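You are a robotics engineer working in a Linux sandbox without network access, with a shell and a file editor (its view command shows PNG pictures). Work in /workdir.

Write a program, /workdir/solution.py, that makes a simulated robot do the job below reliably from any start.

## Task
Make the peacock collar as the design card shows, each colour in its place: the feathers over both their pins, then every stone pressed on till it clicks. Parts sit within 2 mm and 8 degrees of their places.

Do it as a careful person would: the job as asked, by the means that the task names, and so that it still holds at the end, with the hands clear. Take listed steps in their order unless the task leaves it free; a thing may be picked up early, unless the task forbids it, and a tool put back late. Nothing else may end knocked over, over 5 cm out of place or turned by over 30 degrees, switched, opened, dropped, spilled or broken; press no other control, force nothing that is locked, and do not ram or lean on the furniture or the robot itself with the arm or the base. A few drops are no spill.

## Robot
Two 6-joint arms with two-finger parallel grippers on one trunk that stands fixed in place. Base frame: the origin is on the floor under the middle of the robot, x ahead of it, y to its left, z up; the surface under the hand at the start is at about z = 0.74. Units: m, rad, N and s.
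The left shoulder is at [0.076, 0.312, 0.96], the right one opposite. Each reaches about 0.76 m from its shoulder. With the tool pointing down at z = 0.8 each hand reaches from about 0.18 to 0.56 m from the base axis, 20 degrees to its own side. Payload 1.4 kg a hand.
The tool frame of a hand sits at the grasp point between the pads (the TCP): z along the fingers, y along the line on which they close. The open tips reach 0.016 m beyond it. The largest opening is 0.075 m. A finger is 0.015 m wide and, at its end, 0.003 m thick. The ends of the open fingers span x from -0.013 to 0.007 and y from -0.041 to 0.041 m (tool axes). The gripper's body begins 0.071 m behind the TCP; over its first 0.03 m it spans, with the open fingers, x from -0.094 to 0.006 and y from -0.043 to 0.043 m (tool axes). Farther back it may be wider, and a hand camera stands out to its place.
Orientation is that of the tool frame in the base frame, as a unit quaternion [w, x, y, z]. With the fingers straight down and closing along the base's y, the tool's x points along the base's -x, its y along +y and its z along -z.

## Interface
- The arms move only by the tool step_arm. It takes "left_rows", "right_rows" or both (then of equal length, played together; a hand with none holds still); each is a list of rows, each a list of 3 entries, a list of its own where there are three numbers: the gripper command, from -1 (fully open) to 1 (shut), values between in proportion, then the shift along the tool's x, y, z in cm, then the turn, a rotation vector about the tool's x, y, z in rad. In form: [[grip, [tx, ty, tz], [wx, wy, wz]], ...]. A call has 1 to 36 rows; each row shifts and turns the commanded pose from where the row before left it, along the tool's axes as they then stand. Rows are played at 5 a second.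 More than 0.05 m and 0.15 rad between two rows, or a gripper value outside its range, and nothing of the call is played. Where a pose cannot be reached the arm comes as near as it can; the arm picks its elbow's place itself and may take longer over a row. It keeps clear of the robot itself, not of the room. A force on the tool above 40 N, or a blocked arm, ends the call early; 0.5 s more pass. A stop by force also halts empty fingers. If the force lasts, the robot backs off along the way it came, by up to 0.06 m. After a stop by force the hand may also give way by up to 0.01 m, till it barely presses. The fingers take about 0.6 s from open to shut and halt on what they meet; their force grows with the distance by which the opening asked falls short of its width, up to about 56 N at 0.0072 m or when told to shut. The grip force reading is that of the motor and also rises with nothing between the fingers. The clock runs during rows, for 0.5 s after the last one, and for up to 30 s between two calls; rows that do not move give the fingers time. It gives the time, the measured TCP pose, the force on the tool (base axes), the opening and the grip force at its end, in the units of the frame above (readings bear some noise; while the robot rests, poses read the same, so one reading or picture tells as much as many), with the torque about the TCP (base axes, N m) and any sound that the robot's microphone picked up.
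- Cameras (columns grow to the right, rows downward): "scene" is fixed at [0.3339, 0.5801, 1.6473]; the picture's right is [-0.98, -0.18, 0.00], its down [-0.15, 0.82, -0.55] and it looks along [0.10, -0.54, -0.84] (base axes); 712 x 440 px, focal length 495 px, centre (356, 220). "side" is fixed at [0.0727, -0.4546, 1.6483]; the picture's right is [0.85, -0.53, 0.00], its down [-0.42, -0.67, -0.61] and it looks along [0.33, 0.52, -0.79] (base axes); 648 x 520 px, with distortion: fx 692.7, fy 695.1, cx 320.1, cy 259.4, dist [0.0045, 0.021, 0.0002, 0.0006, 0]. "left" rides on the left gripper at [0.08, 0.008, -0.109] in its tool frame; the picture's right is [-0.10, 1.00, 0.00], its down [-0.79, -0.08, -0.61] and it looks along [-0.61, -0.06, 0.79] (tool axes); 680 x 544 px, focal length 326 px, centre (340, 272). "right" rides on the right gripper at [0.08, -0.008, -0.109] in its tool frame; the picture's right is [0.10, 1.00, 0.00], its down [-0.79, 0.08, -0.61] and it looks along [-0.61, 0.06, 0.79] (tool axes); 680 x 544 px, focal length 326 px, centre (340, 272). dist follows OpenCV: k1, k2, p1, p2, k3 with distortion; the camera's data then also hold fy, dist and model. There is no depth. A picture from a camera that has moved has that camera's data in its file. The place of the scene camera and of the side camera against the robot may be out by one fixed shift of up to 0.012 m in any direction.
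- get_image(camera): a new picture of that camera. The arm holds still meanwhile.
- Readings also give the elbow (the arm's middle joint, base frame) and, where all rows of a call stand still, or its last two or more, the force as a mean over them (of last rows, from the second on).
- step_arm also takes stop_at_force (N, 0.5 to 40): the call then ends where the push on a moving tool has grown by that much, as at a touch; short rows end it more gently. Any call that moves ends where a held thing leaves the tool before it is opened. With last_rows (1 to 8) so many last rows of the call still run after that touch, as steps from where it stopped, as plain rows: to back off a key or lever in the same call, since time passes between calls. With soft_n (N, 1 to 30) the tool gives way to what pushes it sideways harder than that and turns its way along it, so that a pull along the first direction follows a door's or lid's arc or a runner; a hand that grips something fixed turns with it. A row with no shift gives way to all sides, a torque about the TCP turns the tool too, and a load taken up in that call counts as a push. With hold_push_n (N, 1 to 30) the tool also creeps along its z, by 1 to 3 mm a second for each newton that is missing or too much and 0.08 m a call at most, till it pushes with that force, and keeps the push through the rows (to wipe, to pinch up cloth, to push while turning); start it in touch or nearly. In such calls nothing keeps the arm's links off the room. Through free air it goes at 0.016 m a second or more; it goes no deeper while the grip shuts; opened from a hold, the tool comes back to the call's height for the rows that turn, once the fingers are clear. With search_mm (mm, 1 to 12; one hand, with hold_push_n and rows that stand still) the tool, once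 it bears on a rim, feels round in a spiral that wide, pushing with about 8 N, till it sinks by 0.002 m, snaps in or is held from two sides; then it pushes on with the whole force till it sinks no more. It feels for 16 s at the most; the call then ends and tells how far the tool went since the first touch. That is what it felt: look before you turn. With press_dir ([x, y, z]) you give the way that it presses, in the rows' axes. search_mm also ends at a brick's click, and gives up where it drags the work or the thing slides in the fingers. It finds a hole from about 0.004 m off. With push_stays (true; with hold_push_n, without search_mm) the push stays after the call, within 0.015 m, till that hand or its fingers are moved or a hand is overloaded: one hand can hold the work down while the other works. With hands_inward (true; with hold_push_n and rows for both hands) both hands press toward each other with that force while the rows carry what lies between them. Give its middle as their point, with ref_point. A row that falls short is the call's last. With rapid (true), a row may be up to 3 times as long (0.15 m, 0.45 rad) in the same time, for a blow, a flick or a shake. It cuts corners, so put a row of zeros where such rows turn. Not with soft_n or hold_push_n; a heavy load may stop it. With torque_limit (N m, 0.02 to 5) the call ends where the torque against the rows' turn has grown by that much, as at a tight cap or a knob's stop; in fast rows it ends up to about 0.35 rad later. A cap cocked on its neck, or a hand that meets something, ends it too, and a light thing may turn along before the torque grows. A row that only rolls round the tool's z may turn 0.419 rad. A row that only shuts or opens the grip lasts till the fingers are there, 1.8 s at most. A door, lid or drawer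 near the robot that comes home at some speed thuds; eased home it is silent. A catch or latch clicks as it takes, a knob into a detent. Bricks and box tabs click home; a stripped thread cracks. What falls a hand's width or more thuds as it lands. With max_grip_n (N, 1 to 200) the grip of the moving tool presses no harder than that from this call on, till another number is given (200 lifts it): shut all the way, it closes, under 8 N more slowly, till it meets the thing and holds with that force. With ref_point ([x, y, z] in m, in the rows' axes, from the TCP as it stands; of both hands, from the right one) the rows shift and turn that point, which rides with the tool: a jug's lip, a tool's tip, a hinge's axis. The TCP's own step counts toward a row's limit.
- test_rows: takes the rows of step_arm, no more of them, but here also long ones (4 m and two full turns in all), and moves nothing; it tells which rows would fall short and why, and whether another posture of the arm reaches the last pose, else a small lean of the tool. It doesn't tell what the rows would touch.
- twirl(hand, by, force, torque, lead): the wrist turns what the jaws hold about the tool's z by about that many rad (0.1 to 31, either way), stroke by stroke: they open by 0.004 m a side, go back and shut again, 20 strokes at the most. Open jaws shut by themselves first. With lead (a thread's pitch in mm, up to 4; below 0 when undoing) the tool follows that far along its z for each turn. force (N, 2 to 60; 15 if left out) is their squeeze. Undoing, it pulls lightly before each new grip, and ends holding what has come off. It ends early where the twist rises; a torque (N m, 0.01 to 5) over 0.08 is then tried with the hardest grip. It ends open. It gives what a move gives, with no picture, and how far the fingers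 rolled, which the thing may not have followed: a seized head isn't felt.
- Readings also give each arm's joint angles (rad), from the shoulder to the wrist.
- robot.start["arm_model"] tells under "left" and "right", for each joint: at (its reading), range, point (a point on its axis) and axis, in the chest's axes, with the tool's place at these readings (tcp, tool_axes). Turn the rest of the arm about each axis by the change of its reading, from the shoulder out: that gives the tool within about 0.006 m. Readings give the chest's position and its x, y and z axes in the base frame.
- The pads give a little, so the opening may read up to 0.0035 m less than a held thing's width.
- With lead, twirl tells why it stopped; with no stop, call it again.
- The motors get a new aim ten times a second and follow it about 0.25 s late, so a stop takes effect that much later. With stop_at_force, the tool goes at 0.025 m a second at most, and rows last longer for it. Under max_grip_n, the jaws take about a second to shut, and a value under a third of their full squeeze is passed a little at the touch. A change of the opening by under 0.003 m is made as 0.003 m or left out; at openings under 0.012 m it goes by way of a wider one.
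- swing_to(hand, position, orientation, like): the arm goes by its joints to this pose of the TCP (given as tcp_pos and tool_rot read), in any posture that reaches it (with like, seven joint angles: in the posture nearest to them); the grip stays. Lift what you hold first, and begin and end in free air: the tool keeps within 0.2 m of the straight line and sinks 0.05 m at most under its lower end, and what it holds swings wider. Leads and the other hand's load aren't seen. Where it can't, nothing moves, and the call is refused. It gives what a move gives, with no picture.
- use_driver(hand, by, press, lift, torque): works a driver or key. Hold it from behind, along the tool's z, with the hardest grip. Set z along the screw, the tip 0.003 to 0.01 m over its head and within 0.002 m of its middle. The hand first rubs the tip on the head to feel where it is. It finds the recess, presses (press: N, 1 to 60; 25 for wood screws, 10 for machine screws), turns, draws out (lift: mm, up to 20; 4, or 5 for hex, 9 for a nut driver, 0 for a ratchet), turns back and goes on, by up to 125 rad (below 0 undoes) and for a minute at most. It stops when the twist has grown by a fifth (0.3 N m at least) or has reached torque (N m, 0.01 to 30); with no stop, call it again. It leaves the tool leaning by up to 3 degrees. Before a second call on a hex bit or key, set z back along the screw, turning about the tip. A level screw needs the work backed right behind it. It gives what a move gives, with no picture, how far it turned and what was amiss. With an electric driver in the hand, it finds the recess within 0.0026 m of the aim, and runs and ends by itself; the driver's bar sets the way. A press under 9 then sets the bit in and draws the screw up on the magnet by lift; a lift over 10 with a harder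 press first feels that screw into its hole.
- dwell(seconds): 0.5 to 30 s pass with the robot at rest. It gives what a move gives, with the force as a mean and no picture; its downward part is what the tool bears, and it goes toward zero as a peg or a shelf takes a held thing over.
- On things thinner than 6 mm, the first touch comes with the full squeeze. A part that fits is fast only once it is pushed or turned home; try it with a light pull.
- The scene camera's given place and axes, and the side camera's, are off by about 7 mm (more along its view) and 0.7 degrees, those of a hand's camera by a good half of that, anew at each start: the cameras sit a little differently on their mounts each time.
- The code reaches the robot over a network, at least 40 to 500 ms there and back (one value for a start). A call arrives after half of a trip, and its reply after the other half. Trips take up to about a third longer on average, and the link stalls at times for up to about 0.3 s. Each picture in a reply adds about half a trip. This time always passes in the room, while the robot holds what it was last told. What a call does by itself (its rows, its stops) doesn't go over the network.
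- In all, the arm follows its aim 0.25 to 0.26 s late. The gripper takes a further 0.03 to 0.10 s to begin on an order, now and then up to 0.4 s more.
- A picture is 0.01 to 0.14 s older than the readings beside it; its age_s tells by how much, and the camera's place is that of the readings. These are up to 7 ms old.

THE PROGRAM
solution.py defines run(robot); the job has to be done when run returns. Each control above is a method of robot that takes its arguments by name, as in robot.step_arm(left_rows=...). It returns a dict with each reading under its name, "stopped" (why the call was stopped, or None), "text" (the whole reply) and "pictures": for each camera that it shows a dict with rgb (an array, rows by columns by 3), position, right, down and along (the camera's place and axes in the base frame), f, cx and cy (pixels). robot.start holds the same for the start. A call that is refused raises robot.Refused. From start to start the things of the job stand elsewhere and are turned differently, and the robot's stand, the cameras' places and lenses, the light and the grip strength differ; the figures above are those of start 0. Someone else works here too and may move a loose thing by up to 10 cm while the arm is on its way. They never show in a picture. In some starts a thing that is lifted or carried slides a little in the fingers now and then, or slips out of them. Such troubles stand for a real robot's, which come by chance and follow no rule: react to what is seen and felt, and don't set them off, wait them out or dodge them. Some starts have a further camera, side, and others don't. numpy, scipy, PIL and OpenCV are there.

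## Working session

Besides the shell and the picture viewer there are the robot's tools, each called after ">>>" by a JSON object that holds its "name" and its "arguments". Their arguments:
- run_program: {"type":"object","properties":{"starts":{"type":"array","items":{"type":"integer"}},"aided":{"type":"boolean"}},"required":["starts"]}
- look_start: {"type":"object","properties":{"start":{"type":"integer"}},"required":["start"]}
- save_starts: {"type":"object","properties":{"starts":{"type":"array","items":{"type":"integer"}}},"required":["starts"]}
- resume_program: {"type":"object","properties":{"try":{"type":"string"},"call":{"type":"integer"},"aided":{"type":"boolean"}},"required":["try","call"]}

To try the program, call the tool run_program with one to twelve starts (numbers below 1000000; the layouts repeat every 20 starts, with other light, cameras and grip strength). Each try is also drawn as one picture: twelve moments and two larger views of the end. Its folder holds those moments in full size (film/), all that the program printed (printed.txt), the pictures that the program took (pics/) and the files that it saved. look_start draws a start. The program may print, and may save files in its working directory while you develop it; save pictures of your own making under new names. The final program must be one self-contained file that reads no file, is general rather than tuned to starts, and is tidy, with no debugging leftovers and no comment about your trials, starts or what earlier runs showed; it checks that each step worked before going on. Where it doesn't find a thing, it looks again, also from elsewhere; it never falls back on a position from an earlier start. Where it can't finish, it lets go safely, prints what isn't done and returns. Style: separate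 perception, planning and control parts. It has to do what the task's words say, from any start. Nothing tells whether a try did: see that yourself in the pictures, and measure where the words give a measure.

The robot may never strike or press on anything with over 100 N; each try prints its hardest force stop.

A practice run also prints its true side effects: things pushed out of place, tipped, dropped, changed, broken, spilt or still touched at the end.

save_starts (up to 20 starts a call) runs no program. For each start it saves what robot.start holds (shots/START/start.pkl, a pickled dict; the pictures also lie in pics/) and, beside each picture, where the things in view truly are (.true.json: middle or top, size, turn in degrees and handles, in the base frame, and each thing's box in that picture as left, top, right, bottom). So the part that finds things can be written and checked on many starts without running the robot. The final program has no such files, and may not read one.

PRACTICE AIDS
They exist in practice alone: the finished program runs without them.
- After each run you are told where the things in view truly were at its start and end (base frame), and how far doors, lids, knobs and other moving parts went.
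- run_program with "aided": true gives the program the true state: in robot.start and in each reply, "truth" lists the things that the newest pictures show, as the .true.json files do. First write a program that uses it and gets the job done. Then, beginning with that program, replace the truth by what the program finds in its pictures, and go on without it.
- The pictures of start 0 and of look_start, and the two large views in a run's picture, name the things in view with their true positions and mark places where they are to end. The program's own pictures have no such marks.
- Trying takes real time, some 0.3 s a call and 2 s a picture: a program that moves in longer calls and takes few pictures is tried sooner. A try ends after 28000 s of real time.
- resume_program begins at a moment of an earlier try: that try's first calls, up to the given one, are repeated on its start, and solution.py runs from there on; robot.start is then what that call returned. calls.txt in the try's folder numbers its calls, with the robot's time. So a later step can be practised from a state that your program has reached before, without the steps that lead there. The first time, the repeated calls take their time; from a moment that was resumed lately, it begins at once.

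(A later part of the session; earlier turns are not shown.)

```bash
cd /workdir; cat src/b_see.py
```

```text
# ======================================================================================
# Perception
# ======================================================================================

HUES = {"orange": 18, "green": 110, "teal": 180, "blue": 231, "purple": 280}
# Mixes of red, green and blue that are higher on a thing than on what surrounds it.
CHANNELS = {"gold": (1, 0, -0.7), "bezel": (1, 0, -1), "red": (0.8, 0.2, 0),
            "dark": (-0.3, -0.5, -0.2), "orange": (1, -1.3, 0), "green": (-0.8, 1, -0.2),
            "teal": (-1, 0.6, 0.4), "blue": (-0.6, -0.4, 1), "purple": (0.3, -1, 0.7)}


class Picture:
    """A camera picture with its lens; poses named `seen` are in this camera's frame."""

    def __init__(self, shot, gains=(1, 1, 1)):
        self.rgb = shot["rgb"].astype(np.float32) * np.float32(gains)
        self.focal = shot["f"]
        self.centre = np.array([shot["cx"], shot["cy"]]) - 0.5
        axes = nearest_rotation(np.array([shot["right"], shot["down"], shot["along"]]).T)
        self.camera = pose(shot["position"], axes)
        self.hidden = np.zeros(self.rgb.shape[:2], np.uint8)
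        self._channels = {}

    def project(self, points):
        points = np.asarray(points)
        return points[..., :2] / np.maximum(points[..., 2:], 1e-3) * self.focal + self.centre

    def project_world(self, points):
        return self.project(apply(inverse(self.camera), points))

    def rays(self, pixels):
        flat = (np.asarray(pixels, float) - self.centre) / self.focal
        return np.concatenate([flat, np.ones(flat.shape[:-1] + (1,))], -1)

    def channel(self, name):
        if name not in self._channels:
            self._channels[name] = self.rgb @ np.float32(CHANNELS[name])
        return self._channels[name]

    def covered(self, polygons, margin=2):
        """The mask of hidden pixels with these outlines added."""
        mask = self.hidden.copy()
        for polygon in polygons:
            corners = [np.clip(polygon, -5000, 5000).round().astype(np.int32)]
            cv2.fillPoly(mask, corners, 1)
            cv2.polylines(mask, corners, True, 1, 2 * margin + 1)
        return mask

    def shows(self, pixels, mask=None, border=5):
        mask = self.hidden if mask is None else mask
        height, width = mask.shape
        u, v = np.moveaxis(np.clip(pixels, -1, 5000).round().astype(int), -1, 0)
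        inside = (u >= border) & (u < width - border) & (v >= border) & (v < height - border)
        return inside & (mask[np.clip(v, 0, height - 1), np.clip(u, 0, width - 1)] == 0)

    def colour_at(self, pixels, mask=None):
        """The median colour of those of these pixels that are in sight."""
        pixels = pixels[self.shows(pixels, mask)].round().astype(int)
        return np.median(self.rgb[pixels[:, 1], pixels[:, 0]], 0) if len(pixels) > 2 else None

    def top_view(self, middle, half_size, height, step):
        """The level plane at this height as seen from above: colours, validity, points."""
        x, y = (np.arange(-h, h, step) + m for m, h in zip(middle, half_size))
        points = np.stack(np.broadcast_arrays(x[None], y[:, None], height), -1)
        pixels = self.project_world(points).astype(np.float32)
        colours = cv2.remap(self.rgb, pixels[..., 0], pixels[..., 1], cv2.INTER_LINEAR)
        return colours, self.shows(pixels, border=1), points


def hue_and_saturation(rgb):
    hsv = cv2.cvtColor(np.float32(rgb).reshape(-1, 1, 3), cv2.COLOR_RGB2HSV).reshape(np.shape(rgb))
    return hsv[..., 0], hsv[..., 1]


def colour_masks(rgb):
    """For each colour of the kit, where the picture has it."""
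    hue, saturation = hue_and_saturation(rgb)
    lit = np.ptp(rgb, axis=-1) > 14
    spans = {"green": (70, 148, 0.25), "teal": (148, 205, 0.25), "blue": (205, 252, 0.25),
             "purple": (252, 320, 0.22), "orange": (4, 29, 0.62)}
    return {name: lit & (hue >= low) & (hue < high) & (saturation > least)
            for name, (low, high, least) in spans.items()}


def colour_name(rgb):
    if rgb is None:
        return None
    return next((name for name, mask in colour_masks(rgb[None]).items() if mask[0]), None)


# ---- fitting a known shape to the edges in a picture -----------------------------------

@dataclass
class Marks:
    """Points on a thing's contour, with the directions across and along it."""
    points: np.ndarray
    outward: np.ndarray
    along: np.ndarray
    channel: str
    line: bool = False      # a thin bright line rather than an edge
    sigma: float = 0.3      # pixels
    contrast: float = 3.0
    mask: np.ndarray = None  # what hides these marks, if it is more than the gripper


@dataclass
class Fit:
    seen: np.ndarray
    share: float            # of the marks in sight, those that lie on an edge
    count: int
    information: np.ndarray


def find_edges(picture, seen, marks, reach):
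    """Searches across each mark; gives the found pixels, the normals, which are in sight and
    which were found."""
    pixels = picture.project(apply(seen, marks.points))
    along = unit(picture.project(apply(seen, marks.points + 1e-4 * marks.along)) - pixels)
    outward = picture.project(apply(seen, marks.points + 1e-4 * marks.outward)) - pixels
    normals = along[:, ::-1] * (1, -1)
    normals *= np.where((normals * outward).sum(1) < 0, -1, 1)[:, None]
    steps = np.arange(-reach - 2.5, reach + 2.6, 0.25)
    samples = (pixels[:, None, None] + steps[:, None, None] * normals[:, None, None]
               + np.array([-0.8, 0, 0.8])[:, None] * along[:, None, None])
    profile = map_coordinates(picture.channel(marks.channel), [samples[..., 1], samples[..., 0]],
                              order=1, mode="nearest").mean(2)
    if marks.line:
        response = gaussian_filter1d(profile, 3, axis=1) - gaussian_filter1d(profile, 6, axis=1)
    else:
        response = -4 * gaussian_filter1d(profile, 2.5, axis=1, order=1)
    response, steps = response[:, 10:-10], steps[10:-10]
    peaks = np.zeros_like(response)
    peaks[:, 1:-1] = response[:, 1:-1] * (
        (response[:, 1:-1] >= response[:, :-2]) & (response[:, 1:-1] > response[:, 2:]))
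    best = np.clip((peaks * (1 - 0.5 * (steps / reach) ** 2)).argmax(1), 1, len(steps) - 2)
    rows = np.arange(len(best))
    before, top, after = (response[rows, best + k] for k in (-1, 0, 1))
    offset = steps[best] + 0.125 * (before - after) / np.minimum(before - 2 * top + after, -1e-6)
    found = pixels + np.clip(offset, -reach, reach)[:, None] * normals
    in_sight = picture.shows(pixels, marks.mask)
    return (found, normals, in_sight,
            in_sight & picture.shows(found, marks.mask) & (peaks[rows, best] > marks.contrast))


def pixel_slopes(picture, points):
    """How the pixels of these points (camera frame) move with the points."""
    slopes = np.zeros((len(points), 2, 3))
    slopes[:, 0, 0] = slopes[:, 1, 1] = 1
    slopes[:, :, 2] = -points[:, :2] / points[:, 2:]
    return slopes * (picture.focal / points[:, 2])[:, None, None]


def fit_shape(picture, guess, shape, spread, reaches):
    """Fits a pose to the picture. `shape(eye)` gives the marks seen from a point in the thing's
    frame; `spread` is how far the pose may lie from the guess (shift and turn, own axes)."""
    seen = guess
    stiffness = np.diag(1 / np.square(spread))
    for reach in reaches:
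        groups = shape(inverse(seen)[:3, 3])
        found, normals, in_sight, good = (np.concatenate(part) for part in zip(
            *(find_edges(picture, seen, marks, reach) for marks in groups)))
        points = np.concatenate([marks.points for marks in groups])[good]
        sigma = np.concatenate([np.full(len(marks.points), marks.sigma) for marks in groups])[good]
        found, normals = found[good], normals[good]
        for _ in range(4):
            in_camera = apply(seen, points)
            misses = ((found - picture.project(in_camera)) * normals).sum(1)
            pull = np.einsum("ni,nij->nj", normals, pixel_slopes(picture, in_camera)) @ seen[:3, :3]
            slopes = np.hstack([pull, np.cross(points, pull)])
            weights = 1 / (np.maximum(1.5 * sigma, reach / 4) ** 2 + misses ** 2)
            information = slopes.T @ (weights[:, None] * slopes)
            step = np.linalg.solve(
                information + stiffness, slopes.T @ (weights * misses)
                + stiffness @ difference(inverse(seen) @ guess, np.eye(4)))
            seen = seen @ pose(step[:3], step[3:])
    close = abs(misses) < 0.5 + sigma
    return Fit(seen, close.sum() / max(in_sight.sum(), 1), int(close.sum()), information)


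def ring_marks(radius, height, angles, channel, inward=False, middle=(0, 0, 0), **more):
    out = spokes(angles)
    return Marks(out * radius + height * UP + middle, -out if inward else out, np.cross(UP, out),
                 channel, **more)


# ---- the fingers -----------------------------------------------------------------------

def finger_edges(width, side):
    """A finger's inner and outer contour as the hand camera sees them, from the tip on."""
    return (np.c_[FINGER_EDGE[:, 0], np.full(len(FINGER_EDGE), side * width / 2), FINGER_EDGE[:, 1]],
            np.c_[np.full(len(FINGER_BACK), FINGER_FRONT), side * (width / 2 + FINGER_BACK[:, 0]),
                  FINGER_BACK[:, 1]])


def gripper_outlines(picture, mount, width):
    """What the gripper hides of the picture; `mount` is the camera in the tool frame."""
    shapes = [np.array([(7, -300, -57), (7, 300, -57), (7, 300, -130), (7, -300, -130)]) * MM]
    for side in (-1, 1):
        inner, outer = finger_edges(width, side)
        shapes.append(np.r_[inner[::-1], [(FINGER_FRONT, side * width / 2, FINGER_END)], outer])
    return [picture.project(apply(inverse(mount), shape)) for shape in shapes]


def measure_mount(picture, tool, width):
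    """The camera's true pose in the tool frame, from the fingers' contours; None if unclear."""
    given = inverse(tool) @ picture.camera
    points, outward, along = [], [], []
    for side in (-1, 1):
        inner, outer = finger_edges(width, side)
        corner = np.array([FINGER_FRONT, side * width / 2, FINGER_END])
        lines = [(np.r_[[corner], inner[:-1]], (0, -side, 0)), (outer[:-1], (0, side, 0)),
                 ((corner, outer[0]), (1, 0, 0))]
        for line, out in lines:
            for (a, b), part in itertools.product(zip(line, line[1:]), (0.2, 0.4, 0.6, 0.8)):
                points.append(a + part * (b - a) - given[:3, 3])
                outward.append(out)
                along.append(unit(b - a))
    marks = [Marks(np.array(points), np.array(outward), np.array(along), "dark")]
    fit = fit_shape(picture, pose(turn=given[:3, :3].T), lambda _eye: marks,
                    np.r_[[4 * MM] * 3, [0.3 * DEG] * 3], (16, 14, 12, 10, 8, 6, 5, 4, 3, 2, 2))
    return pose(given[:3, 3]) @ inverse(fit.seen) if fit.share > 0.85 else None


# ---- feathers and stones ---------------------------------------------------------------

@dataclass(frozen=True)
class Kind:
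    name: str               # "feather" or "stone"
    colour: str
    large: bool = False

    @property
    def is_feather(self):
        return self.name == "feather"

    @property
    def width(self):
        return 2 * (FEATHER_EDGES[self.large][:, 1].max() if self.is_feather else STONE_RADIUS)

    def __str__(self):
        return f"{'large ' * self.large}{self.colour} {self.name}"


def body_points(kind):
    """Points whose convex hull is the part."""
    if kind.is_feather:
        edge = np.c_[FEATHER_EDGES[kind.large], np.zeros(len(FEATHER_EDGES[kind.large]))]
        edge = np.r_[edge, edge * (1, -1, 1)]
        return np.r_[edge, edge + FEATHER_HEIGHT * UP]
    ring = spokes(np.arange(16) * np.pi / 8) * STONE_RADIUS
    return np.r_[ring, ring + BEZEL_HEIGHT * UP, 0.5 * ring + STONE_HEIGHT * UP]


def outline(picture, kind, seen):
    return cv2.convexHull(np.float32(picture.project(apply(seen, body_points(kind)))))[:, 0]


def feather_marks():
    angles = np.arange(8, 353, 6) * DEG
    oval = spokes(angles) * (*EYE_AXES, 0) + (EYE_OFFSET, 0, FEATHER_HEIGHT)
    out = unit(spokes(angles) * (*EYE_AXES[::-1], 0))
    x = np.r_[np.arange(14, 30.5, 1), 38, 39, 40] * MM
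    quill = np.c_[x, 0 * x, 0 * x + FEATHER_HEIGHT]
    hole = np.r_[np.arange(25, 160, 22), np.arange(-25, -160, -22)] * DEG
    return [Marks(oval, out, np.cross(UP, out), "red", line=True, sigma=0.2),
            Marks(quill, 0 * quill + (0, 1, 0), 0 * quill + (1, 0, 0), "red", line=True, sigma=0.2),
            ring_marks(HOLE_RADIUS, FEATHER_HEIGHT, hole, "dark", middle=(HOLE_SPACING, 0, 0),
                       sigma=0.4)]


def stone_marks(colour, eye):
    facing = np.arctan2(eye[1], eye[0])
    across = spokes(facing + np.pi / 2)
    gem = np.array([GEM_RADIUS, GEM_RADIUS, STONE_HEIGHT - BEZEL_HEIGHT])
    sight = unit((eye - BEZEL_HEIGHT * UP) / gem)
    away = np.cross(across, sight)
    away *= np.sign(away[2])
    angles = np.linspace(-80, 80, 17)[:, None] * DEG
    horizon = np.cos(angles) * away + np.sin(angles) * across
    near_side = facing + np.linspace(-82, 82, 21) * DEG
    groups = [ring_marks(GEM_RADIUS, BEZEL_HEIGHT, near_side, colour, contrast=2),
              Marks(horizon * gem + BEZEL_HEIGHT * UP, unit(horizon / gem),
                    unit(np.cross(sight, horizon) * gem), colour, contrast=2, sigma=0.45)]
    if np.hypot(eye[0], eye[1]) > 0.35 * eye[2]:
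        groups.append(ring_marks(STONE_RADIUS, 0, near_side, "bezel", contrast=2))
    return groups


def face_points(kind):
    """Points on the plain coloured top of a part."""
    ring = spokes(np.arange(12) * np.pi / 6)
    if kind.is_feather:
        shaft = [(x * MM, y * MM, 0) for x in (16, 19, 22, 25, 28) for y in (-3.5, 3.5)]
        return np.r_[ring * 5.5 * MM, ring * 7 * MM, shaft] + FEATHER_HEIGHT * UP
    return np.r_[ring * 2.5 * MM + 10 * MM * UP, ring * 4.5 * MM + 9.4 * MM * UP]


def fit_part(picture, kind, guess, spread, reaches=(9, 7, 5, 4, 3, 2, 1.5), mask=None):
    """Fits a part near a guess; None unless both its shape and its colour are there."""
    def shape(eye):
        groups = feather_marks() if kind.is_feather else stone_marks(kind.colour, eye)
        return [replace(marks, mask=mask) for marks in groups]

    fit = fit_shape(picture, guess, shape, spread, reaches)
    least_share, least_count = (0.78, 35) if kind.is_feather else (0.6, 20)
    if fit.share < least_share or fit.count < least_count:
        return None
    colour = picture.colour_at(picture.project(apply(fit.seen, face_points(kind))), mask)
    return fit if colour_name(colour) == kind.colour else None


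def lying_spread(height, tilt=0.7 * DEG):
    return np.array([10 * MM, 10 * MM, height, tilt, tilt, 20 * DEG])


def guess_parts(picture, middle, half_size):
    """Coloured patches that have the size of a part, as (kind, world pose) guesses."""
    step = 0.75 * MM
    colours, valid, points = picture.top_view(middle, half_size, REST_Z + FEATHER_HEIGHT, step)
    for colour, mask in colour_masks(cv2.GaussianBlur(colours, (0, 0), 0.8)).items():
        mask = np.uint8(mask & valid)
        if colour == "orange":
            mask = cv2.morphologyEx(mask, cv2.MORPH_OPEN, np.ones((5, 5), np.uint8))
        mask = cv2.morphologyEx(mask, cv2.MORPH_CLOSE, np.ones((5, 5), np.uint8))
        count, labels, stats, _ = cv2.connectedComponentsWithStats(mask)
        for label in range(1, count):
            area = stats[label, cv2.CC_STAT_AREA] * (step / MM) ** 2
            if not 50 < area < 3200:
                continue
            patch = points[labels == label]
            centre = patch.mean(0)
            if area < 420:
                sight = centre - picture.camera[:3, 3]
                foot = centre + sight * (2 * MM / sight[2]) - 8 * MM * UP
                yield Kind("stone", colour), level_pose(foot, 0)
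            elif area > 600:
                axis = np.linalg.eigh(np.cov(patch[:, :2].T))[1][:, 1]
                large = bool(area > 1500 and np.ptp(patch[:, :2] @ axis) > 73 * MM)
                for sign in (1, -1):
                    direction = np.r_[sign * axis, 0]
                    eye = centre - (1.5 if large else 6) * MM * direction - FEATHER_HEIGHT * UP
                    yield (Kind("feather", colour, large),
                           level_pose(eye, np.arctan2(direction[1], direction[0])))


def find_parts(picture, middle, half_size):
    """The parts that lie in this part of the table, as (kind, fit), the clearest first."""
    found = []
    for kind, guess in guess_parts(picture, middle, half_size):
        fit = fit_part(picture, kind, inverse(picture.camera) @ guess, lying_spread(4 * MM))
        if fit:
            found.append((kind, fit))
    parts = []
    for kind, fit in sorted(found, key=lambda part: -part[1].share):
        if all(np.linalg.norm(fit.seen[:3, 3] - other.seen[:3, 3]) > 16 * MM for _, other in parts):
            parts.append((kind, fit))
    return parts


# ---- the collar ------------------------------------------------------------------------

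def ray_half_width(radius):
    return 4.92 * MM + (radius - 80 * MM) * 0.0543


def collar_marks(eye):
    inner = np.arange(33, 328, 3) * DEG
    inner = inner[(spokes(inner) @ eye) > BAND_INNER - 0.1 * eye[2]]  # not behind the neck form
    gaps = (RAY_ANGLES[1:] + RAY_ANGLES[:-1])[:, None] / 2 + np.linspace(-5, 5, 5) * DEG
    outer = np.r_[gaps.ravel(), np.arange(33, 84, 3) * DEG, np.arange(-33, -84, -3) * DEG]
    points, outward = [], []
    for out in spokes(RAY_ANGLES):
        across = np.cross(UP, out)
        for radius, side in itertools.product(np.arange(77, 113, 2.5) * MM, (-1, 1)):
            points.append(radius * out + side * ray_half_width(radius) * across)
            outward.append(side * across - 0.0543 * out)
        points += [RAY_END * out + k * MM * across for k in (-1, 0, 1)]
        outward += [out] * 3
    return [ring_marks(BAND_INNER, 0, inner, "gold", inward=True),
            ring_marks(BAND_OUTER, 0, outer, "gold"),
            Marks(np.array(points), np.array(outward), np.cross(UP, outward), "gold")]


def fit_collar(picture, guess, seated, rough=False):
    """Fits the collar with the parts that sit on it, given as (kind, pose on the collar)."""
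    def fit_from(start, spread, reaches):
        outlines = [(kind, outline(picture, kind, start @ place)) for kind, place in seated]
        under_parts = picture.covered([line for _, line in outlines], margin=3)
        under_stones = picture.covered([line for kind, line in outlines if not kind.is_feather])
        feathers = [Marks(apply(place, marks.points[::2]), marks.outward[::2] @ place[:3, :3].T,
                          marks.along[::2] @ place[:3, :3].T, marks.channel, line=True, sigma=0.8,
                          mask=under_stones)
                    for kind, place in seated if kind.is_feather for marks in feather_marks()[:2]]
        return fit_shape(picture, start, lambda eye: feathers + [
            replace(marks, mask=under_parts) for marks in collar_marks(eye)], spread, reaches)

    if rough:
        guess = fit_from(guess, np.r_[[20 * MM] * 3, [5 * DEG] * 3], (12, 10, 8, 6, 5, 4)).seen
    guess = fit_from(guess, np.r_[[5 * MM] * 3, [DEG] * 3], (8, 6, 4)).seen
    fit = fit_from(guess, np.r_[[5 * MM] * 3, [DEG] * 3], (3, 2, 2))
    return fit if fit.share > 0.78 and fit.count > 60 else None


def collar_pattern(step, yaw, seated):
    """A top view of the collar: positive on it, negative beside it, summing to nothing."""
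    axis = np.arange(-75, 76) * step
    x, y = np.meshgrid(axis, axis)
    radius, angle = np.hypot(x, y), np.arctan2(y, x) - yaw
    beside = abs(wrap(angle[..., None] - RAY_ANGLES)).min(-1) * radius
    on = (radius > BAND_INNER) & (radius < BAND_OUTER) & (abs(wrap(angle)) > 15 * DEG)
    on = np.uint8(on | (radius > BAND_INNER) & (radius < RAY_END) & (beside < ray_half_width(radius)))
    for kind, place in seated:
        corners = apply(pose(turn=(0, 0, yaw)) @ place, body_points(kind))[:, :2] / step + 75
        cv2.fillConvexPoly(on, cv2.convexHull(np.int32(corners.round())), 1)
    near = cv2.dilate(on, np.ones((7, 7), np.uint8)) - on
    return np.float32(on / on.sum() - near / near.sum())


def search_collar(picture, middle, half_size, seated):
    """Looks for the collar anywhere in this part of the table; gives a fit or None."""
    step = 2 * MM
    colours, valid, points = picture.top_view(middle, np.add(half_size, 75 * step), COLLAR_Z, step)
    vivid = np.maximum(colours @ np.float32(CHANNELS["gold"]), np.ptp(colours, axis=-1))
    vivid = np.float32(np.where(valid, np.clip(vivid, 0, 100), 50))
    scores, guesses = [], []
    for yaw in np.arange(-42, 43, 3) * DEG:
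        _, score, _, (u, v) = cv2.minMaxLoc(
            cv2.matchTemplate(vivid, collar_pattern(step, yaw, seated), cv2.TM_CCORR))
        scores.append(score)
        guesses.append(level_pose(points[v + 75, u + 75], yaw))
    fits = [fit_collar(picture, inverse(picture.camera) @ guess, seated, rough=True)
            for k, guess in enumerate(guesses) if scores[k] >= max(8, *scores[max(k - 2, 0):k + 3])]
    fits = [fit for fit in fits if fit and fit.share > 0.85 and fit.count > 150]
    return max(fits, key=lambda fit: fit.count, default=None)


# ---- the design card -------------------------------------------------------------------

def filled(mask):
    """The mask's patches with their holes filled, as a list of masks."""
    contours, _ = cv2.findContours(np.uint8(mask), cv2.RETR_EXTERNAL, cv2.CHAIN_APPROX_SIMPLE)
    contours = sorted(contours, key=cv2.contourArea, reverse=True)[:11]
    return [cv2.drawContours(np.zeros(mask.shape, np.uint8), [c], 0, 1, -1) for c in contours]


def read_design(picture):
    """The kinds that the card shows on the rays (feathers, then stones) and on the band, each in
    the order of the collar's angles; None if the drawing is not clear in this picture."""
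    brightness = picture.rgb.min(-1)
    paper = (brightness > 0.7 * np.percentile(brightness, 97)) & (picture.hidden == 0)
    card = cv2.dilate(filled(cv2.morphologyEx(np.uint8(paper), cv2.MORPH_CLOSE,
                                              np.ones((9, 9), np.uint8)))[0], None)
    inked = np.any(list(colour_masks(picture.rgb).values()), 0) & (card > 0)
    patches = filled(cv2.morphologyEx(np.uint8(inked), cv2.MORPH_CLOSE, np.ones((3, 3), np.uint8)))
    patches = [np.argwhere(patch)[:, ::-1] for patch in patches]
    if len(patches) < 11 or not all(picture.shows(patch, border=2).all() for patch in patches):
        return None
    middles = np.array([patch.mean(0) for patch in patches])
    turn = np.arctan2(*(middles - middles.mean(0))[:, ::-1].T)
    opening = np.arctan2(*(middles[9:].mean(0) - middles.mean(0))[::-1])
    order = np.argsort((opening - turn) % (2 * np.pi))
    band = spokes(BAND_STUD_ANGLES) * BAND_STUD_RADIUS
    layout = np.r_[band[:1], spokes(RAY_ANGLES) * (STUD_RADIUS - 5 * MM), band[1:]]
    to_picture, _ = cv2.findHomography(layout[:, :2].copy(), middles[order])

    def pixels(points):
        return cv2.perspectiveTransform(points[None, :, :2].copy(), to_picture)[0]

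    if to_picture is None or np.linalg.norm(pixels(layout) - middles[order], axis=1).max() > 8:
        return None
    spot = spokes(np.arange(8) * np.pi / 4) * 2.5 * MM
    sizes = [len(patches[k]) / cv2.contourArea(np.float32(pixels(spot + middle)))
             for k, middle in zip(order[1:-1], layout[1:-1])]
    design = [Kind("feather", colour_name(picture.colour_at(pixels(spot + 88 * MM * out))),
                   large=bool(size > 1.22 * np.median(sizes)))
              for out, size in zip(spokes(RAY_ANGLES), sizes)]
    note("card sizes", np.array(sizes) / np.median(sizes) * 100)  # dev
    design += [Kind("stone", colour_name(picture.colour_at(pixels(spot + stud))))
               for stud in np.r_[spokes(RAY_ANGLES) * STUD_RADIUS, band]]
    return design if all(kind.colour for kind in design) else None
```

```bash
cd /workdir; cat src/c_model.py src/d_plan.py src/e_control.py
```

```text
# ---- where the hand truly is -------------------------------------------------------------

ELBOW = 2  # its place among the six joints


class Chain:
    """An arm's six joints as the robot's own model gives them."""
    JOINTS = [0, 1, 3, 4, 5, 6]

    def __init__(self, start, hand):
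        model = start["arm_model"][hand]
        chest = pose(start["chest position"], nearest_rotation(np.transpose(start["chest axes"])))
        self.start, self.limits, points, axes = (
            np.array(model[key])[self.JOINTS] for key in ("at", "range", "point", "axis"))
        self.points, self.axes = apply(chest, points), unit(axes) @ chest[:3, :3].T
        self.tool = chest @ pose(model["tcp"], nearest_rotation(np.transpose(model["tool_axes"])))

    def forward(self, angles):
        """The tool's pose, and how it shifts and turns with each joint."""
        frame, axes, points = np.eye(4), [], []
        for point, axis, turn in zip(self.points, self.axes, angles - self.start):
            axes.append(frame[:3, :3] @ axis)
            points.append(apply(frame, point))
            turned = rotation(axis * turn)
            frame = frame @ pose(point - turned @ point, turned)
        frame = frame @ self.tool
        return frame, np.c_[np.cross(axes, frame[:3, 3] - np.array(points)), axes].T


class Calibration:
    """Learns from the hand camera how an arm differs from its readings: a Kalman filter over the
    joints' offsets and sag, the camera's mount, the collar's place, and the play that is new in
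    each picture."""
    OFFSET, SAG, MOUNT, COLLAR = slice(0, 6), slice(6, 12), slice(12, 18), slice(18, 22)
    PLAY, SHIFT = slice(22, 28), slice(28, 31)
    SPREAD = np.r_[[0.03] * 6, [0.05] * 6, [0.7 * MM] * 3, [0.3 * DEG] * 3, 0.1, 0.1, 2 * MM, 1,
                   [0.0015] * 6, [0.4 * MM] * 3]
    DRIFT = np.r_[[0.0002] * 6, [0] * 12, 0.3 * MM, 0.3 * MM, 0, 0.002, [0] * 9]
    HAND_MASS_AT = np.array([-0.044, 0, -0.12])

    def __init__(self, chain, mount):
        self.chain, self.mount = chain, mount
        self.state = np.zeros(len(self.SPREAD))
        self.state[self.COLLAR][2] = COLLAR_Z
        self.covariance = np.diag(self.SPREAD ** 2)

    @property
    def collar(self):
        return self._collar(self.state)

    @property
    def rest_height(self):
        return self.state[self.COLLAR][2] + REST_Z - COLLAR_Z

    def _collar(self, state):
        return level_pose(state[self.COLLAR][:3], state[self.COLLAR][3])

    def _tool(self, angles, state):
        frame, slopes = self.chain.forward(angles)
        load = slopes[2] + np.cross(slopes[3:].T, frame[:3, :3] @ self.HAND_MASS_AT)[:, 2]
        frame, slopes = self.chain.forward(
            angles + state[self.OFFSET] + state[self.PLAY] - state[self.SAG] * load)
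        mount = pose(state[self.MOUNT][:3], state[self.MOUNT][3:])
        return shifted(frame @ mount, state[self.SHIFT]), slopes

    def tool(self, angles):
        return self._tool(angles, self.state)[0]

    def solve(self, target, near, margin=0.04):
        """The readings at which the tool truly is at this pose; None if out of reach."""
        angles = np.array(near)
        low, high = self.chain.limits.T
        for _ in range(30):
            frame, slopes = self._tool(angles, self.state)
            step = np.linalg.solve(slopes, difference(target, frame))
            angles += step * min(1, 0.4 / max(abs(step).max(), 1e-9))
            angles[ELBOW] = max(angles[ELBOW], 0.42)  # keeps it bent the same way
            if abs(step).max() < 1e-4:
                return angles if np.all((angles > low + margin) & (angles < high - margin)) else None
        return None

    def _forget(self, indices, values):
        self.state[indices] = values
        self.covariance[indices] = self.covariance[:, indices] = 0
        self.covariance[indices, indices] = self.SPREAD[indices] ** 2

    def restart_collar(self, collar):
        """Takes the collar to be somewhere near this pose, whatever was known before."""
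        self._forget(self.COLLAR.start + np.array([0, 1, 3]), (*collar[:2, 3], yaw_of(collar)))

    def learn(self, angles, collar, resting):
        """Takes in one picture: the collar's fit, and (kind, fit) of parts that lie on rests."""
        def doubt(fit, shift, turn):
            return (4 * np.linalg.inv(fit.information + 1e-3 * np.eye(6))
                    + np.diag([shift ** 2] * 3 + [turn ** 2] * 3))

        def misses(state):
            camera = self._tool(angles, state)[0] @ self.mount
            rows = [difference(inverse(self._collar(state)) @ camera @ collar.seen,
                               np.eye(4))] if collar else []
            for _, fit in resting:
                part = camera @ fit.seen
                rows.append([part[2, 3] - state[self.COLLAR][2] - REST_Z + COLLAR_Z, *part[2, 1::-1]])
            return np.concatenate(rows)

        doubts = [doubt(collar, 0.1 * MM, 0.05 * DEG)] if collar else []
        for kind, fit in resting:
            least = (0.4 * MM, 0.2 * DEG) if kind.is_feather else (1.2 * MM, 1)
            doubts.append(np.diag(np.diag(doubt(fit, *least))[2:5]))
        if not doubts:
            return
        self._forget(np.arange(self.PLAY.start, self.SHIFT.stop), 0)
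        prior, covariance = self.state, self.covariance + np.diag(self.DRIFT ** 2)
        for _ in range(4):
            here = misses(self.state)
            slopes = np.transpose([(misses(self.state + step) - here) / 1e-6
                                   for step in 1e-6 * np.eye(len(prior))])
            gain = covariance @ slopes.T @ np.linalg.inv(
                slopes @ covariance @ slopes.T + block_diag(*doubts))
            before, self.state = self.state, prior - gain @ (here + slopes @ (prior - self.state))
            if abs(self.state - before).max() < 0.005:
                break
        covariance = covariance - gain @ slopes @ covariance
        self.covariance = (covariance + covariance.T) / 2


# ======================================================================================
# Planning
# ======================================================================================

CARRY_Z = 0.787     # a carried part's underside, clear of the studs and of stones on them
CLEAR_Z = 0.812     # the empty hand's tool point


class Unreachable(Exception):
    pass


@dataclass(eq=False)
class Slot:
    """A place on the collar and what the card shows there."""
    name: str
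    kind: Kind
    place: np.ndarray       # in the collar's frame
    stud: float             # how far its stud stands up
    filled: bool = False
    tries: int = 0

    def __str__(self):
        return f"{self.kind} on {self.name}"


@dataclass(eq=False)
class Part:
    """A loose part, as last seen."""
    kind: Kind
    pose: np.ndarray


def slots_of(design):
    rays = [(f"ray {k + 1}", level_pose(STUD_RADIUS * spokes(angle), angle + np.pi))
            for k, angle in enumerate(RAY_ANGLES)]
    places = [(name, place, STUD_HEIGHT) for name, place in rays]
    places += [(name, shifted(place, FEATHER_HEIGHT * UP), STUD_HEIGHT - FEATHER_HEIGHT)
               for name, place in rays]
    places += [(f"the band's {side} stud", pose(BAND_STUD_RADIUS * spokes(angle)), BAND_STUD_HEIGHT)
               for side, angle in zip(HANDS, BAND_STUD_ANGLES)]
    return [Slot(name, kind, place, stud) for kind, (name, place, stud) in zip(design, places)]


def match(slots, parts, collar):
    """Pairs of a slot and a part of its kind, with the shortest ways in all."""
    ways = np.array([[np.linalg.norm((collar @ slot.place - part.pose)[:3, 3]) ** 2
                      + 100 * (part.kind != slot.kind) for part in parts] for slot in slots])
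    pairs = zip(*linear_sum_assignment(ways.reshape(len(slots), len(parts))))
    return [(slots[i], parts[j]) for i, j in pairs if slots[i].kind == parts[j].kind]


def tool_axes(yaw, pitch):
    """Fingers down and leaning forward by `pitch`, with the camera looking along `yaw`."""
    return rotation((0, 0, yaw)) @ rotation((0, -pitch, 0)) @ np.diag([-1.0, 1, -1])


def grasp_pose(kind, pitch):
    """The tool in the part's frame. A feather is taken where it is widest; a stone so high on
    its rim that the fingers stay off the feather below it."""
    behind = (5 - 4 * pitch) * MM
    corner = (FEATHER_WAIST - behind, 0, 0) if kind.is_feather else (-behind, 0, 2.4 * MM)
    axes = tool_axes(0, pitch)
    return pose(corner - axes @ (FINGER_FRONT, 0, FINGER_END), axes)


def facing(calibration, kind, frame):
    """A part's frame to work in: a round stone's is turned away from the arm's shoulder."""
    if kind.is_feather:
        return frame
    x, y, _ = frame[:3, :3].T @ (frame[:3, 3] - calibration.chain.points[0])
    return frame @ pose(turn=(0, 0, np.arctan2(y, x)))


def elbow_bend(calibration, target):
    """How far the elbow is still bent at this pose and above it; 0 if out of reach."""
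    bends = []
    for height in (0, 0.045):
        angles = calibration.solve(shifted(target, height * UP), calibration.chain.start, 0.08)
        bends.append(0 if angles is None else angles[ELBOW])
    return min(bends)


def plan_grasp(calibration, kind, frames):
    """The most upright grasp with which the arm reaches a part in all these frames, or None."""
    for bend, most in ((0.9, 0.25), (0.75, 0.4), (0.62, 0.55), (0.5, 0.7)):
        for pitch in np.arange(0.1, most + 0.01, 0.05):
            grasp = grasp_pose(kind, pitch)
            if all(elbow_bend(calibration, facing(calibration, kind, frame) @ grasp) > bend
                   for frame in frames):
                return grasp
    return None


def viewpoint(calibration, aim, distance, yaw=0.0, pitch=0.1):
    """A pose in reach from which the camera has `aim` clear of the fingers."""
    spot = calibration.mount[:3, 3] + distance * np.array([-np.sin(0.26), 0, np.cos(0.26)])
    for lean in np.arange(pitch, 1.0, 0.1):
        axes = tool_axes(yaw, lean)
        target = pose(aim - axes @ spot, axes)
        if target[2, 3] > CLEAR_Z and elbow_bend(calibration, target) > 0.8:
            return target
    raise Unreachable(f"no view of {np.round(aim, 2)}")


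# ======================================================================================
# Control
# ======================================================================================

class Interrupted(Exception):
    """A move ended early: the hand met something or lost what it held."""


class Arm:
    """One arm with its gripper and camera.

    The joints trail their commands by their friction. So each joint is commanded ahead by its
    lag, and each move ends with a run-up that has all joints going a known way."""
    LAG = np.array([3.5, 14, 7, 10, 7.5, 6.5]) * 1e-3
    RUN_UP = np.array([12, 8, 8, 12, 18, 18]) * 1e-3
    STIFFNESS = np.array([80, 80, 80, 10, 10, 10])  # N m / rad
    UPRIGHT_JOINTS = [0, 4, 5]                       # those that a descent hardly turns

    def __init__(self, robot, hand):
        self.robot, self.hand, self.reply = robot, hand, robot.start
        self.side = 1 if hand == "left" else -1
        self.chain = Chain(robot.start, hand)
        self.command, self.opening = self.chain.start.copy(), FULL_OPENING
        self.heading = np.ones(6)
        self.lags = {1: self.LAG.copy(), -1: self.LAG.copy()}
        self.clicked = False
        self.calibration = None

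    # ---- readings ----

    @property
    def angles(self):
        return np.array(self.reply[f"{self.hand}_joint angles"])[Chain.JOINTS]

    @property
    def width(self):
        return self.reply[f"{self.hand}_gripper_width"]

    @property
    def push(self):
        return np.linalg.norm(self.reply[f"{self.hand}_ft_force"])

    @property
    def tool(self):
        return self.calibration.tool(self.angles)

    @property
    def camera(self):
        return self.tool @ self.calibration.mount

    def holds(self, kind):
        return abs(self.width + MM - kind.width) < 4 * MM

    def snapshot(self):
        return Picture(self.robot.get_image(camera=self.hand)["pictures"][self.hand])

    def look(self):
        picture = self.snapshot()
        picture.camera = self.camera
        picture.hidden = picture.covered(
            gripper_outlines(picture, self.calibration.mount, self.width))
        return picture

    # ---- paths ----

    def solve(self, target, near):
        angles = self.calibration.solve(target, near)
        if angles is None:
            raise Unreachable(f"the {self.hand} hand does not reach {target[:3, 3].round(3)}")
        return angles

    def line(self, begin, target, step=0.03):
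        """A joint path that takes the tool straight from the readings `begin` to a pose."""
        frame, path = self.calibration.tool(begin), [begin]
        change = difference(target, frame)
        count = 1 + int(max(np.linalg.norm(change[:3]) / step, np.linalg.norm(change[3:]) / 0.12))
        for part in np.linspace(0, 1, count + 1)[1:]:
            path.append(self.solve(pose(frame[:3, 3] + part * change[:3],
                                        rotation(part * change[3:]) @ frame[:3, :3]), path[-1]))
        return path[1:]

    def crossing(self, begin, target):
        """Like a line; where that would leave the arm's reach, the joints go evenly instead."""
        try:
            return self.line(begin, target)
        except Unreachable:
            end = self.solve(target, begin)
            path = np.linspace(begin, end, 2 + int(abs(end - begin).max() / 0.08))[1:]
            lowest = min(self.calibration.tool(begin)[2, 3], target[2, 3], CLEAR_Z)
            if min(self.calibration.tool(angles)[2, 3] for angles in path) < lowest - 4 * MM:
                raise
            return list(path)

    def landing(self, target, height):
        """A joint path with a run-up, then straight down onto a pose from this far above it."""
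        above = self.solve(shifted(target, height * UP), self.angles)
        path = np.array([above] + self.line(above, target, step=0.008))
        path[:, self.UPRIGHT_JOINTS] = path[-1, self.UPRIGHT_JOINTS]
        heading = np.where(path[-1] < path[0], -1, 1)
        return [path[0] - heading * (self.RUN_UP + 2e-3), path[0] - heading * self.RUN_UP, *path]

    # ---- moves ----

    def play(self, commands):
        """Plays joint commands as rows of the tool."""
        grip = float(np.clip(1 - 2 * self.opening / FULL_OPENING, -1, 1))
        rows, frame = [], self.chain.forward(self.command)[0]
        for command in commands:
            change = difference(self.chain.forward(command)[0], frame)
            count = 1 + int(max(np.linalg.norm(change[:3]) / 0.044, np.linalg.norm(change[3:]) / 0.135))
            for angles in np.linspace(self.command, command, count + 1)[1:]:
                following = self.chain.forward(angles)[0]
                step = difference(inverse(frame) @ following, np.eye(4))
                rows.append([grip, (100 * step[:3]).tolist(), step[3:].tolist()])
                frame = following
            self.command = command
        for first in range(0, len(rows), 36):
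            self.reply = self.robot.step_arm(**{f"{self.hand}_rows": rows[first:first + 36]})
            self.clicked |= any(word in str(self.reply.get("heard")) for word in ("snap", "click"))
            if self.reply.get("heard"): note("  HEARD", self.reply["heard"])  # dev
            if self.reply["stopped"] or "out of reach" in self.reply["text"]:
                reason = self.reply["stopped"] or "out of reach"
                note("STOP", self.reply["stopped"], self.reply["text"][:60], self.reply["text"][-300:])  # dev
                self.synchronise()
                raise Interrupted(reason)

    def synchronise(self):
        """After a call that was cut short: commands the arm to where it is."""
        self.command = self.angles
        frame = self.chain.forward(self.command)[0]
        x, y, z, w = Rotation.from_matrix(frame[:3, :3]).as_quat().tolist()
        self.reply = self.robot.swing_to(hand=self.hand, position=frame[:3, 3].tolist(),
                                         orientation=[w, x, y, z],
                                         like=np.insert(self.command, 2, 0).tolist())

    def lag(self):
        return np.where(self.heading > 0, self.lags[1], -self.lags[-1])

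    def follow(self, path):
        """Takes the joints' readings along this path."""
        commands, before = [], self.angles
        for angles in path:
            self.heading = np.where(abs(angles - before) > 1e-3, np.sign(angles - before), self.heading)
            commands.append(angles + self.lag())
            before = angles
        self.play(commands + commands[-1:])

    def move(self, target, clearance=0.0, height=0.012, touching=False):
        """Goes to a pose from above; on the way there the tool stays over `clearance`."""
        landing = self.landing(target, height)
        path, here, there = [self.angles], self.tool, self.calibration.tool(landing[0])
        level = max(there[2, 3], clearance)
        rise = min(level, CLEAR_Z + 0.02) - here[2, 3]
        if rise > 3 * MM:
            path += self.line(path[-1], shifted(here, rise * UP), step=0.015)
        path += self.crossing(path[-1], shifted(there, (level - there[2, 3]) * UP))
        if level > there[2, 3] + 3 * MM:
            path += self.line(path[-1], there, step=0.02)
        self.follow(path[1:-1] + landing)
        note("  move", self.hand, "dq", (self.angles - landing[-1]) * 1e3, "dx", difference(self.tool, target)[:3] * 1e3, "lag", self.lag() * 1e3, "F", round(self.push, 1))  # dev
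        keep(dq=self.angles - landing[-1], q=landing[-1], lag=self.lag(), touching=touching, hand=self.hand, travel=landing[-1] - landing[2])  # dev
        if not touching:
            trailing = np.clip(self.heading * (self.command - self.angles), 0, 2.5 * self.LAG)
            for sign, lags in self.lags.items():
                lags += 0.25 * (self.heading == sign) * (trailing - lags)

    def lift(self, height):
        self.follow(self.line(self.angles, shifted(self.tool, height * UP), step=0.01))

    def set_fingers(self, opening):
        self.opening = opening
        self.play([self.command])

    def relax(self):
        """Stops pushing, without moving away."""
        self.play([self.angles])

    def press(self, most):
        """Pushes straight down, harder step by step, till something clicks; gives whether so."""
        angles = self.angles
        lever = -self.chain.forward(angles)[1][2]
        for force in np.arange(12, most + 1, 6):
            if self.clicked or self.push > most - 2:
                break
            command = angles + force * lever / self.STIFFNESS
            self.play([(self.command + command) / 2, command, command])
            note("  press", force, self.reply[f"{self.hand}_ft_force"], (self.angles - angles) * 1e3, difference(self.tool, self.calibration.tool(angles))[:3] * 1e3)  # dev
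        self.relax()
        return self.clicked

    def park(self):
        self.opening = FULL_OPENING
        self.move(pose((0.22, 0.47 * self.side, 0.95), tool_axes(0.6 * self.side, 0.1)), CLEAR_Z)
```

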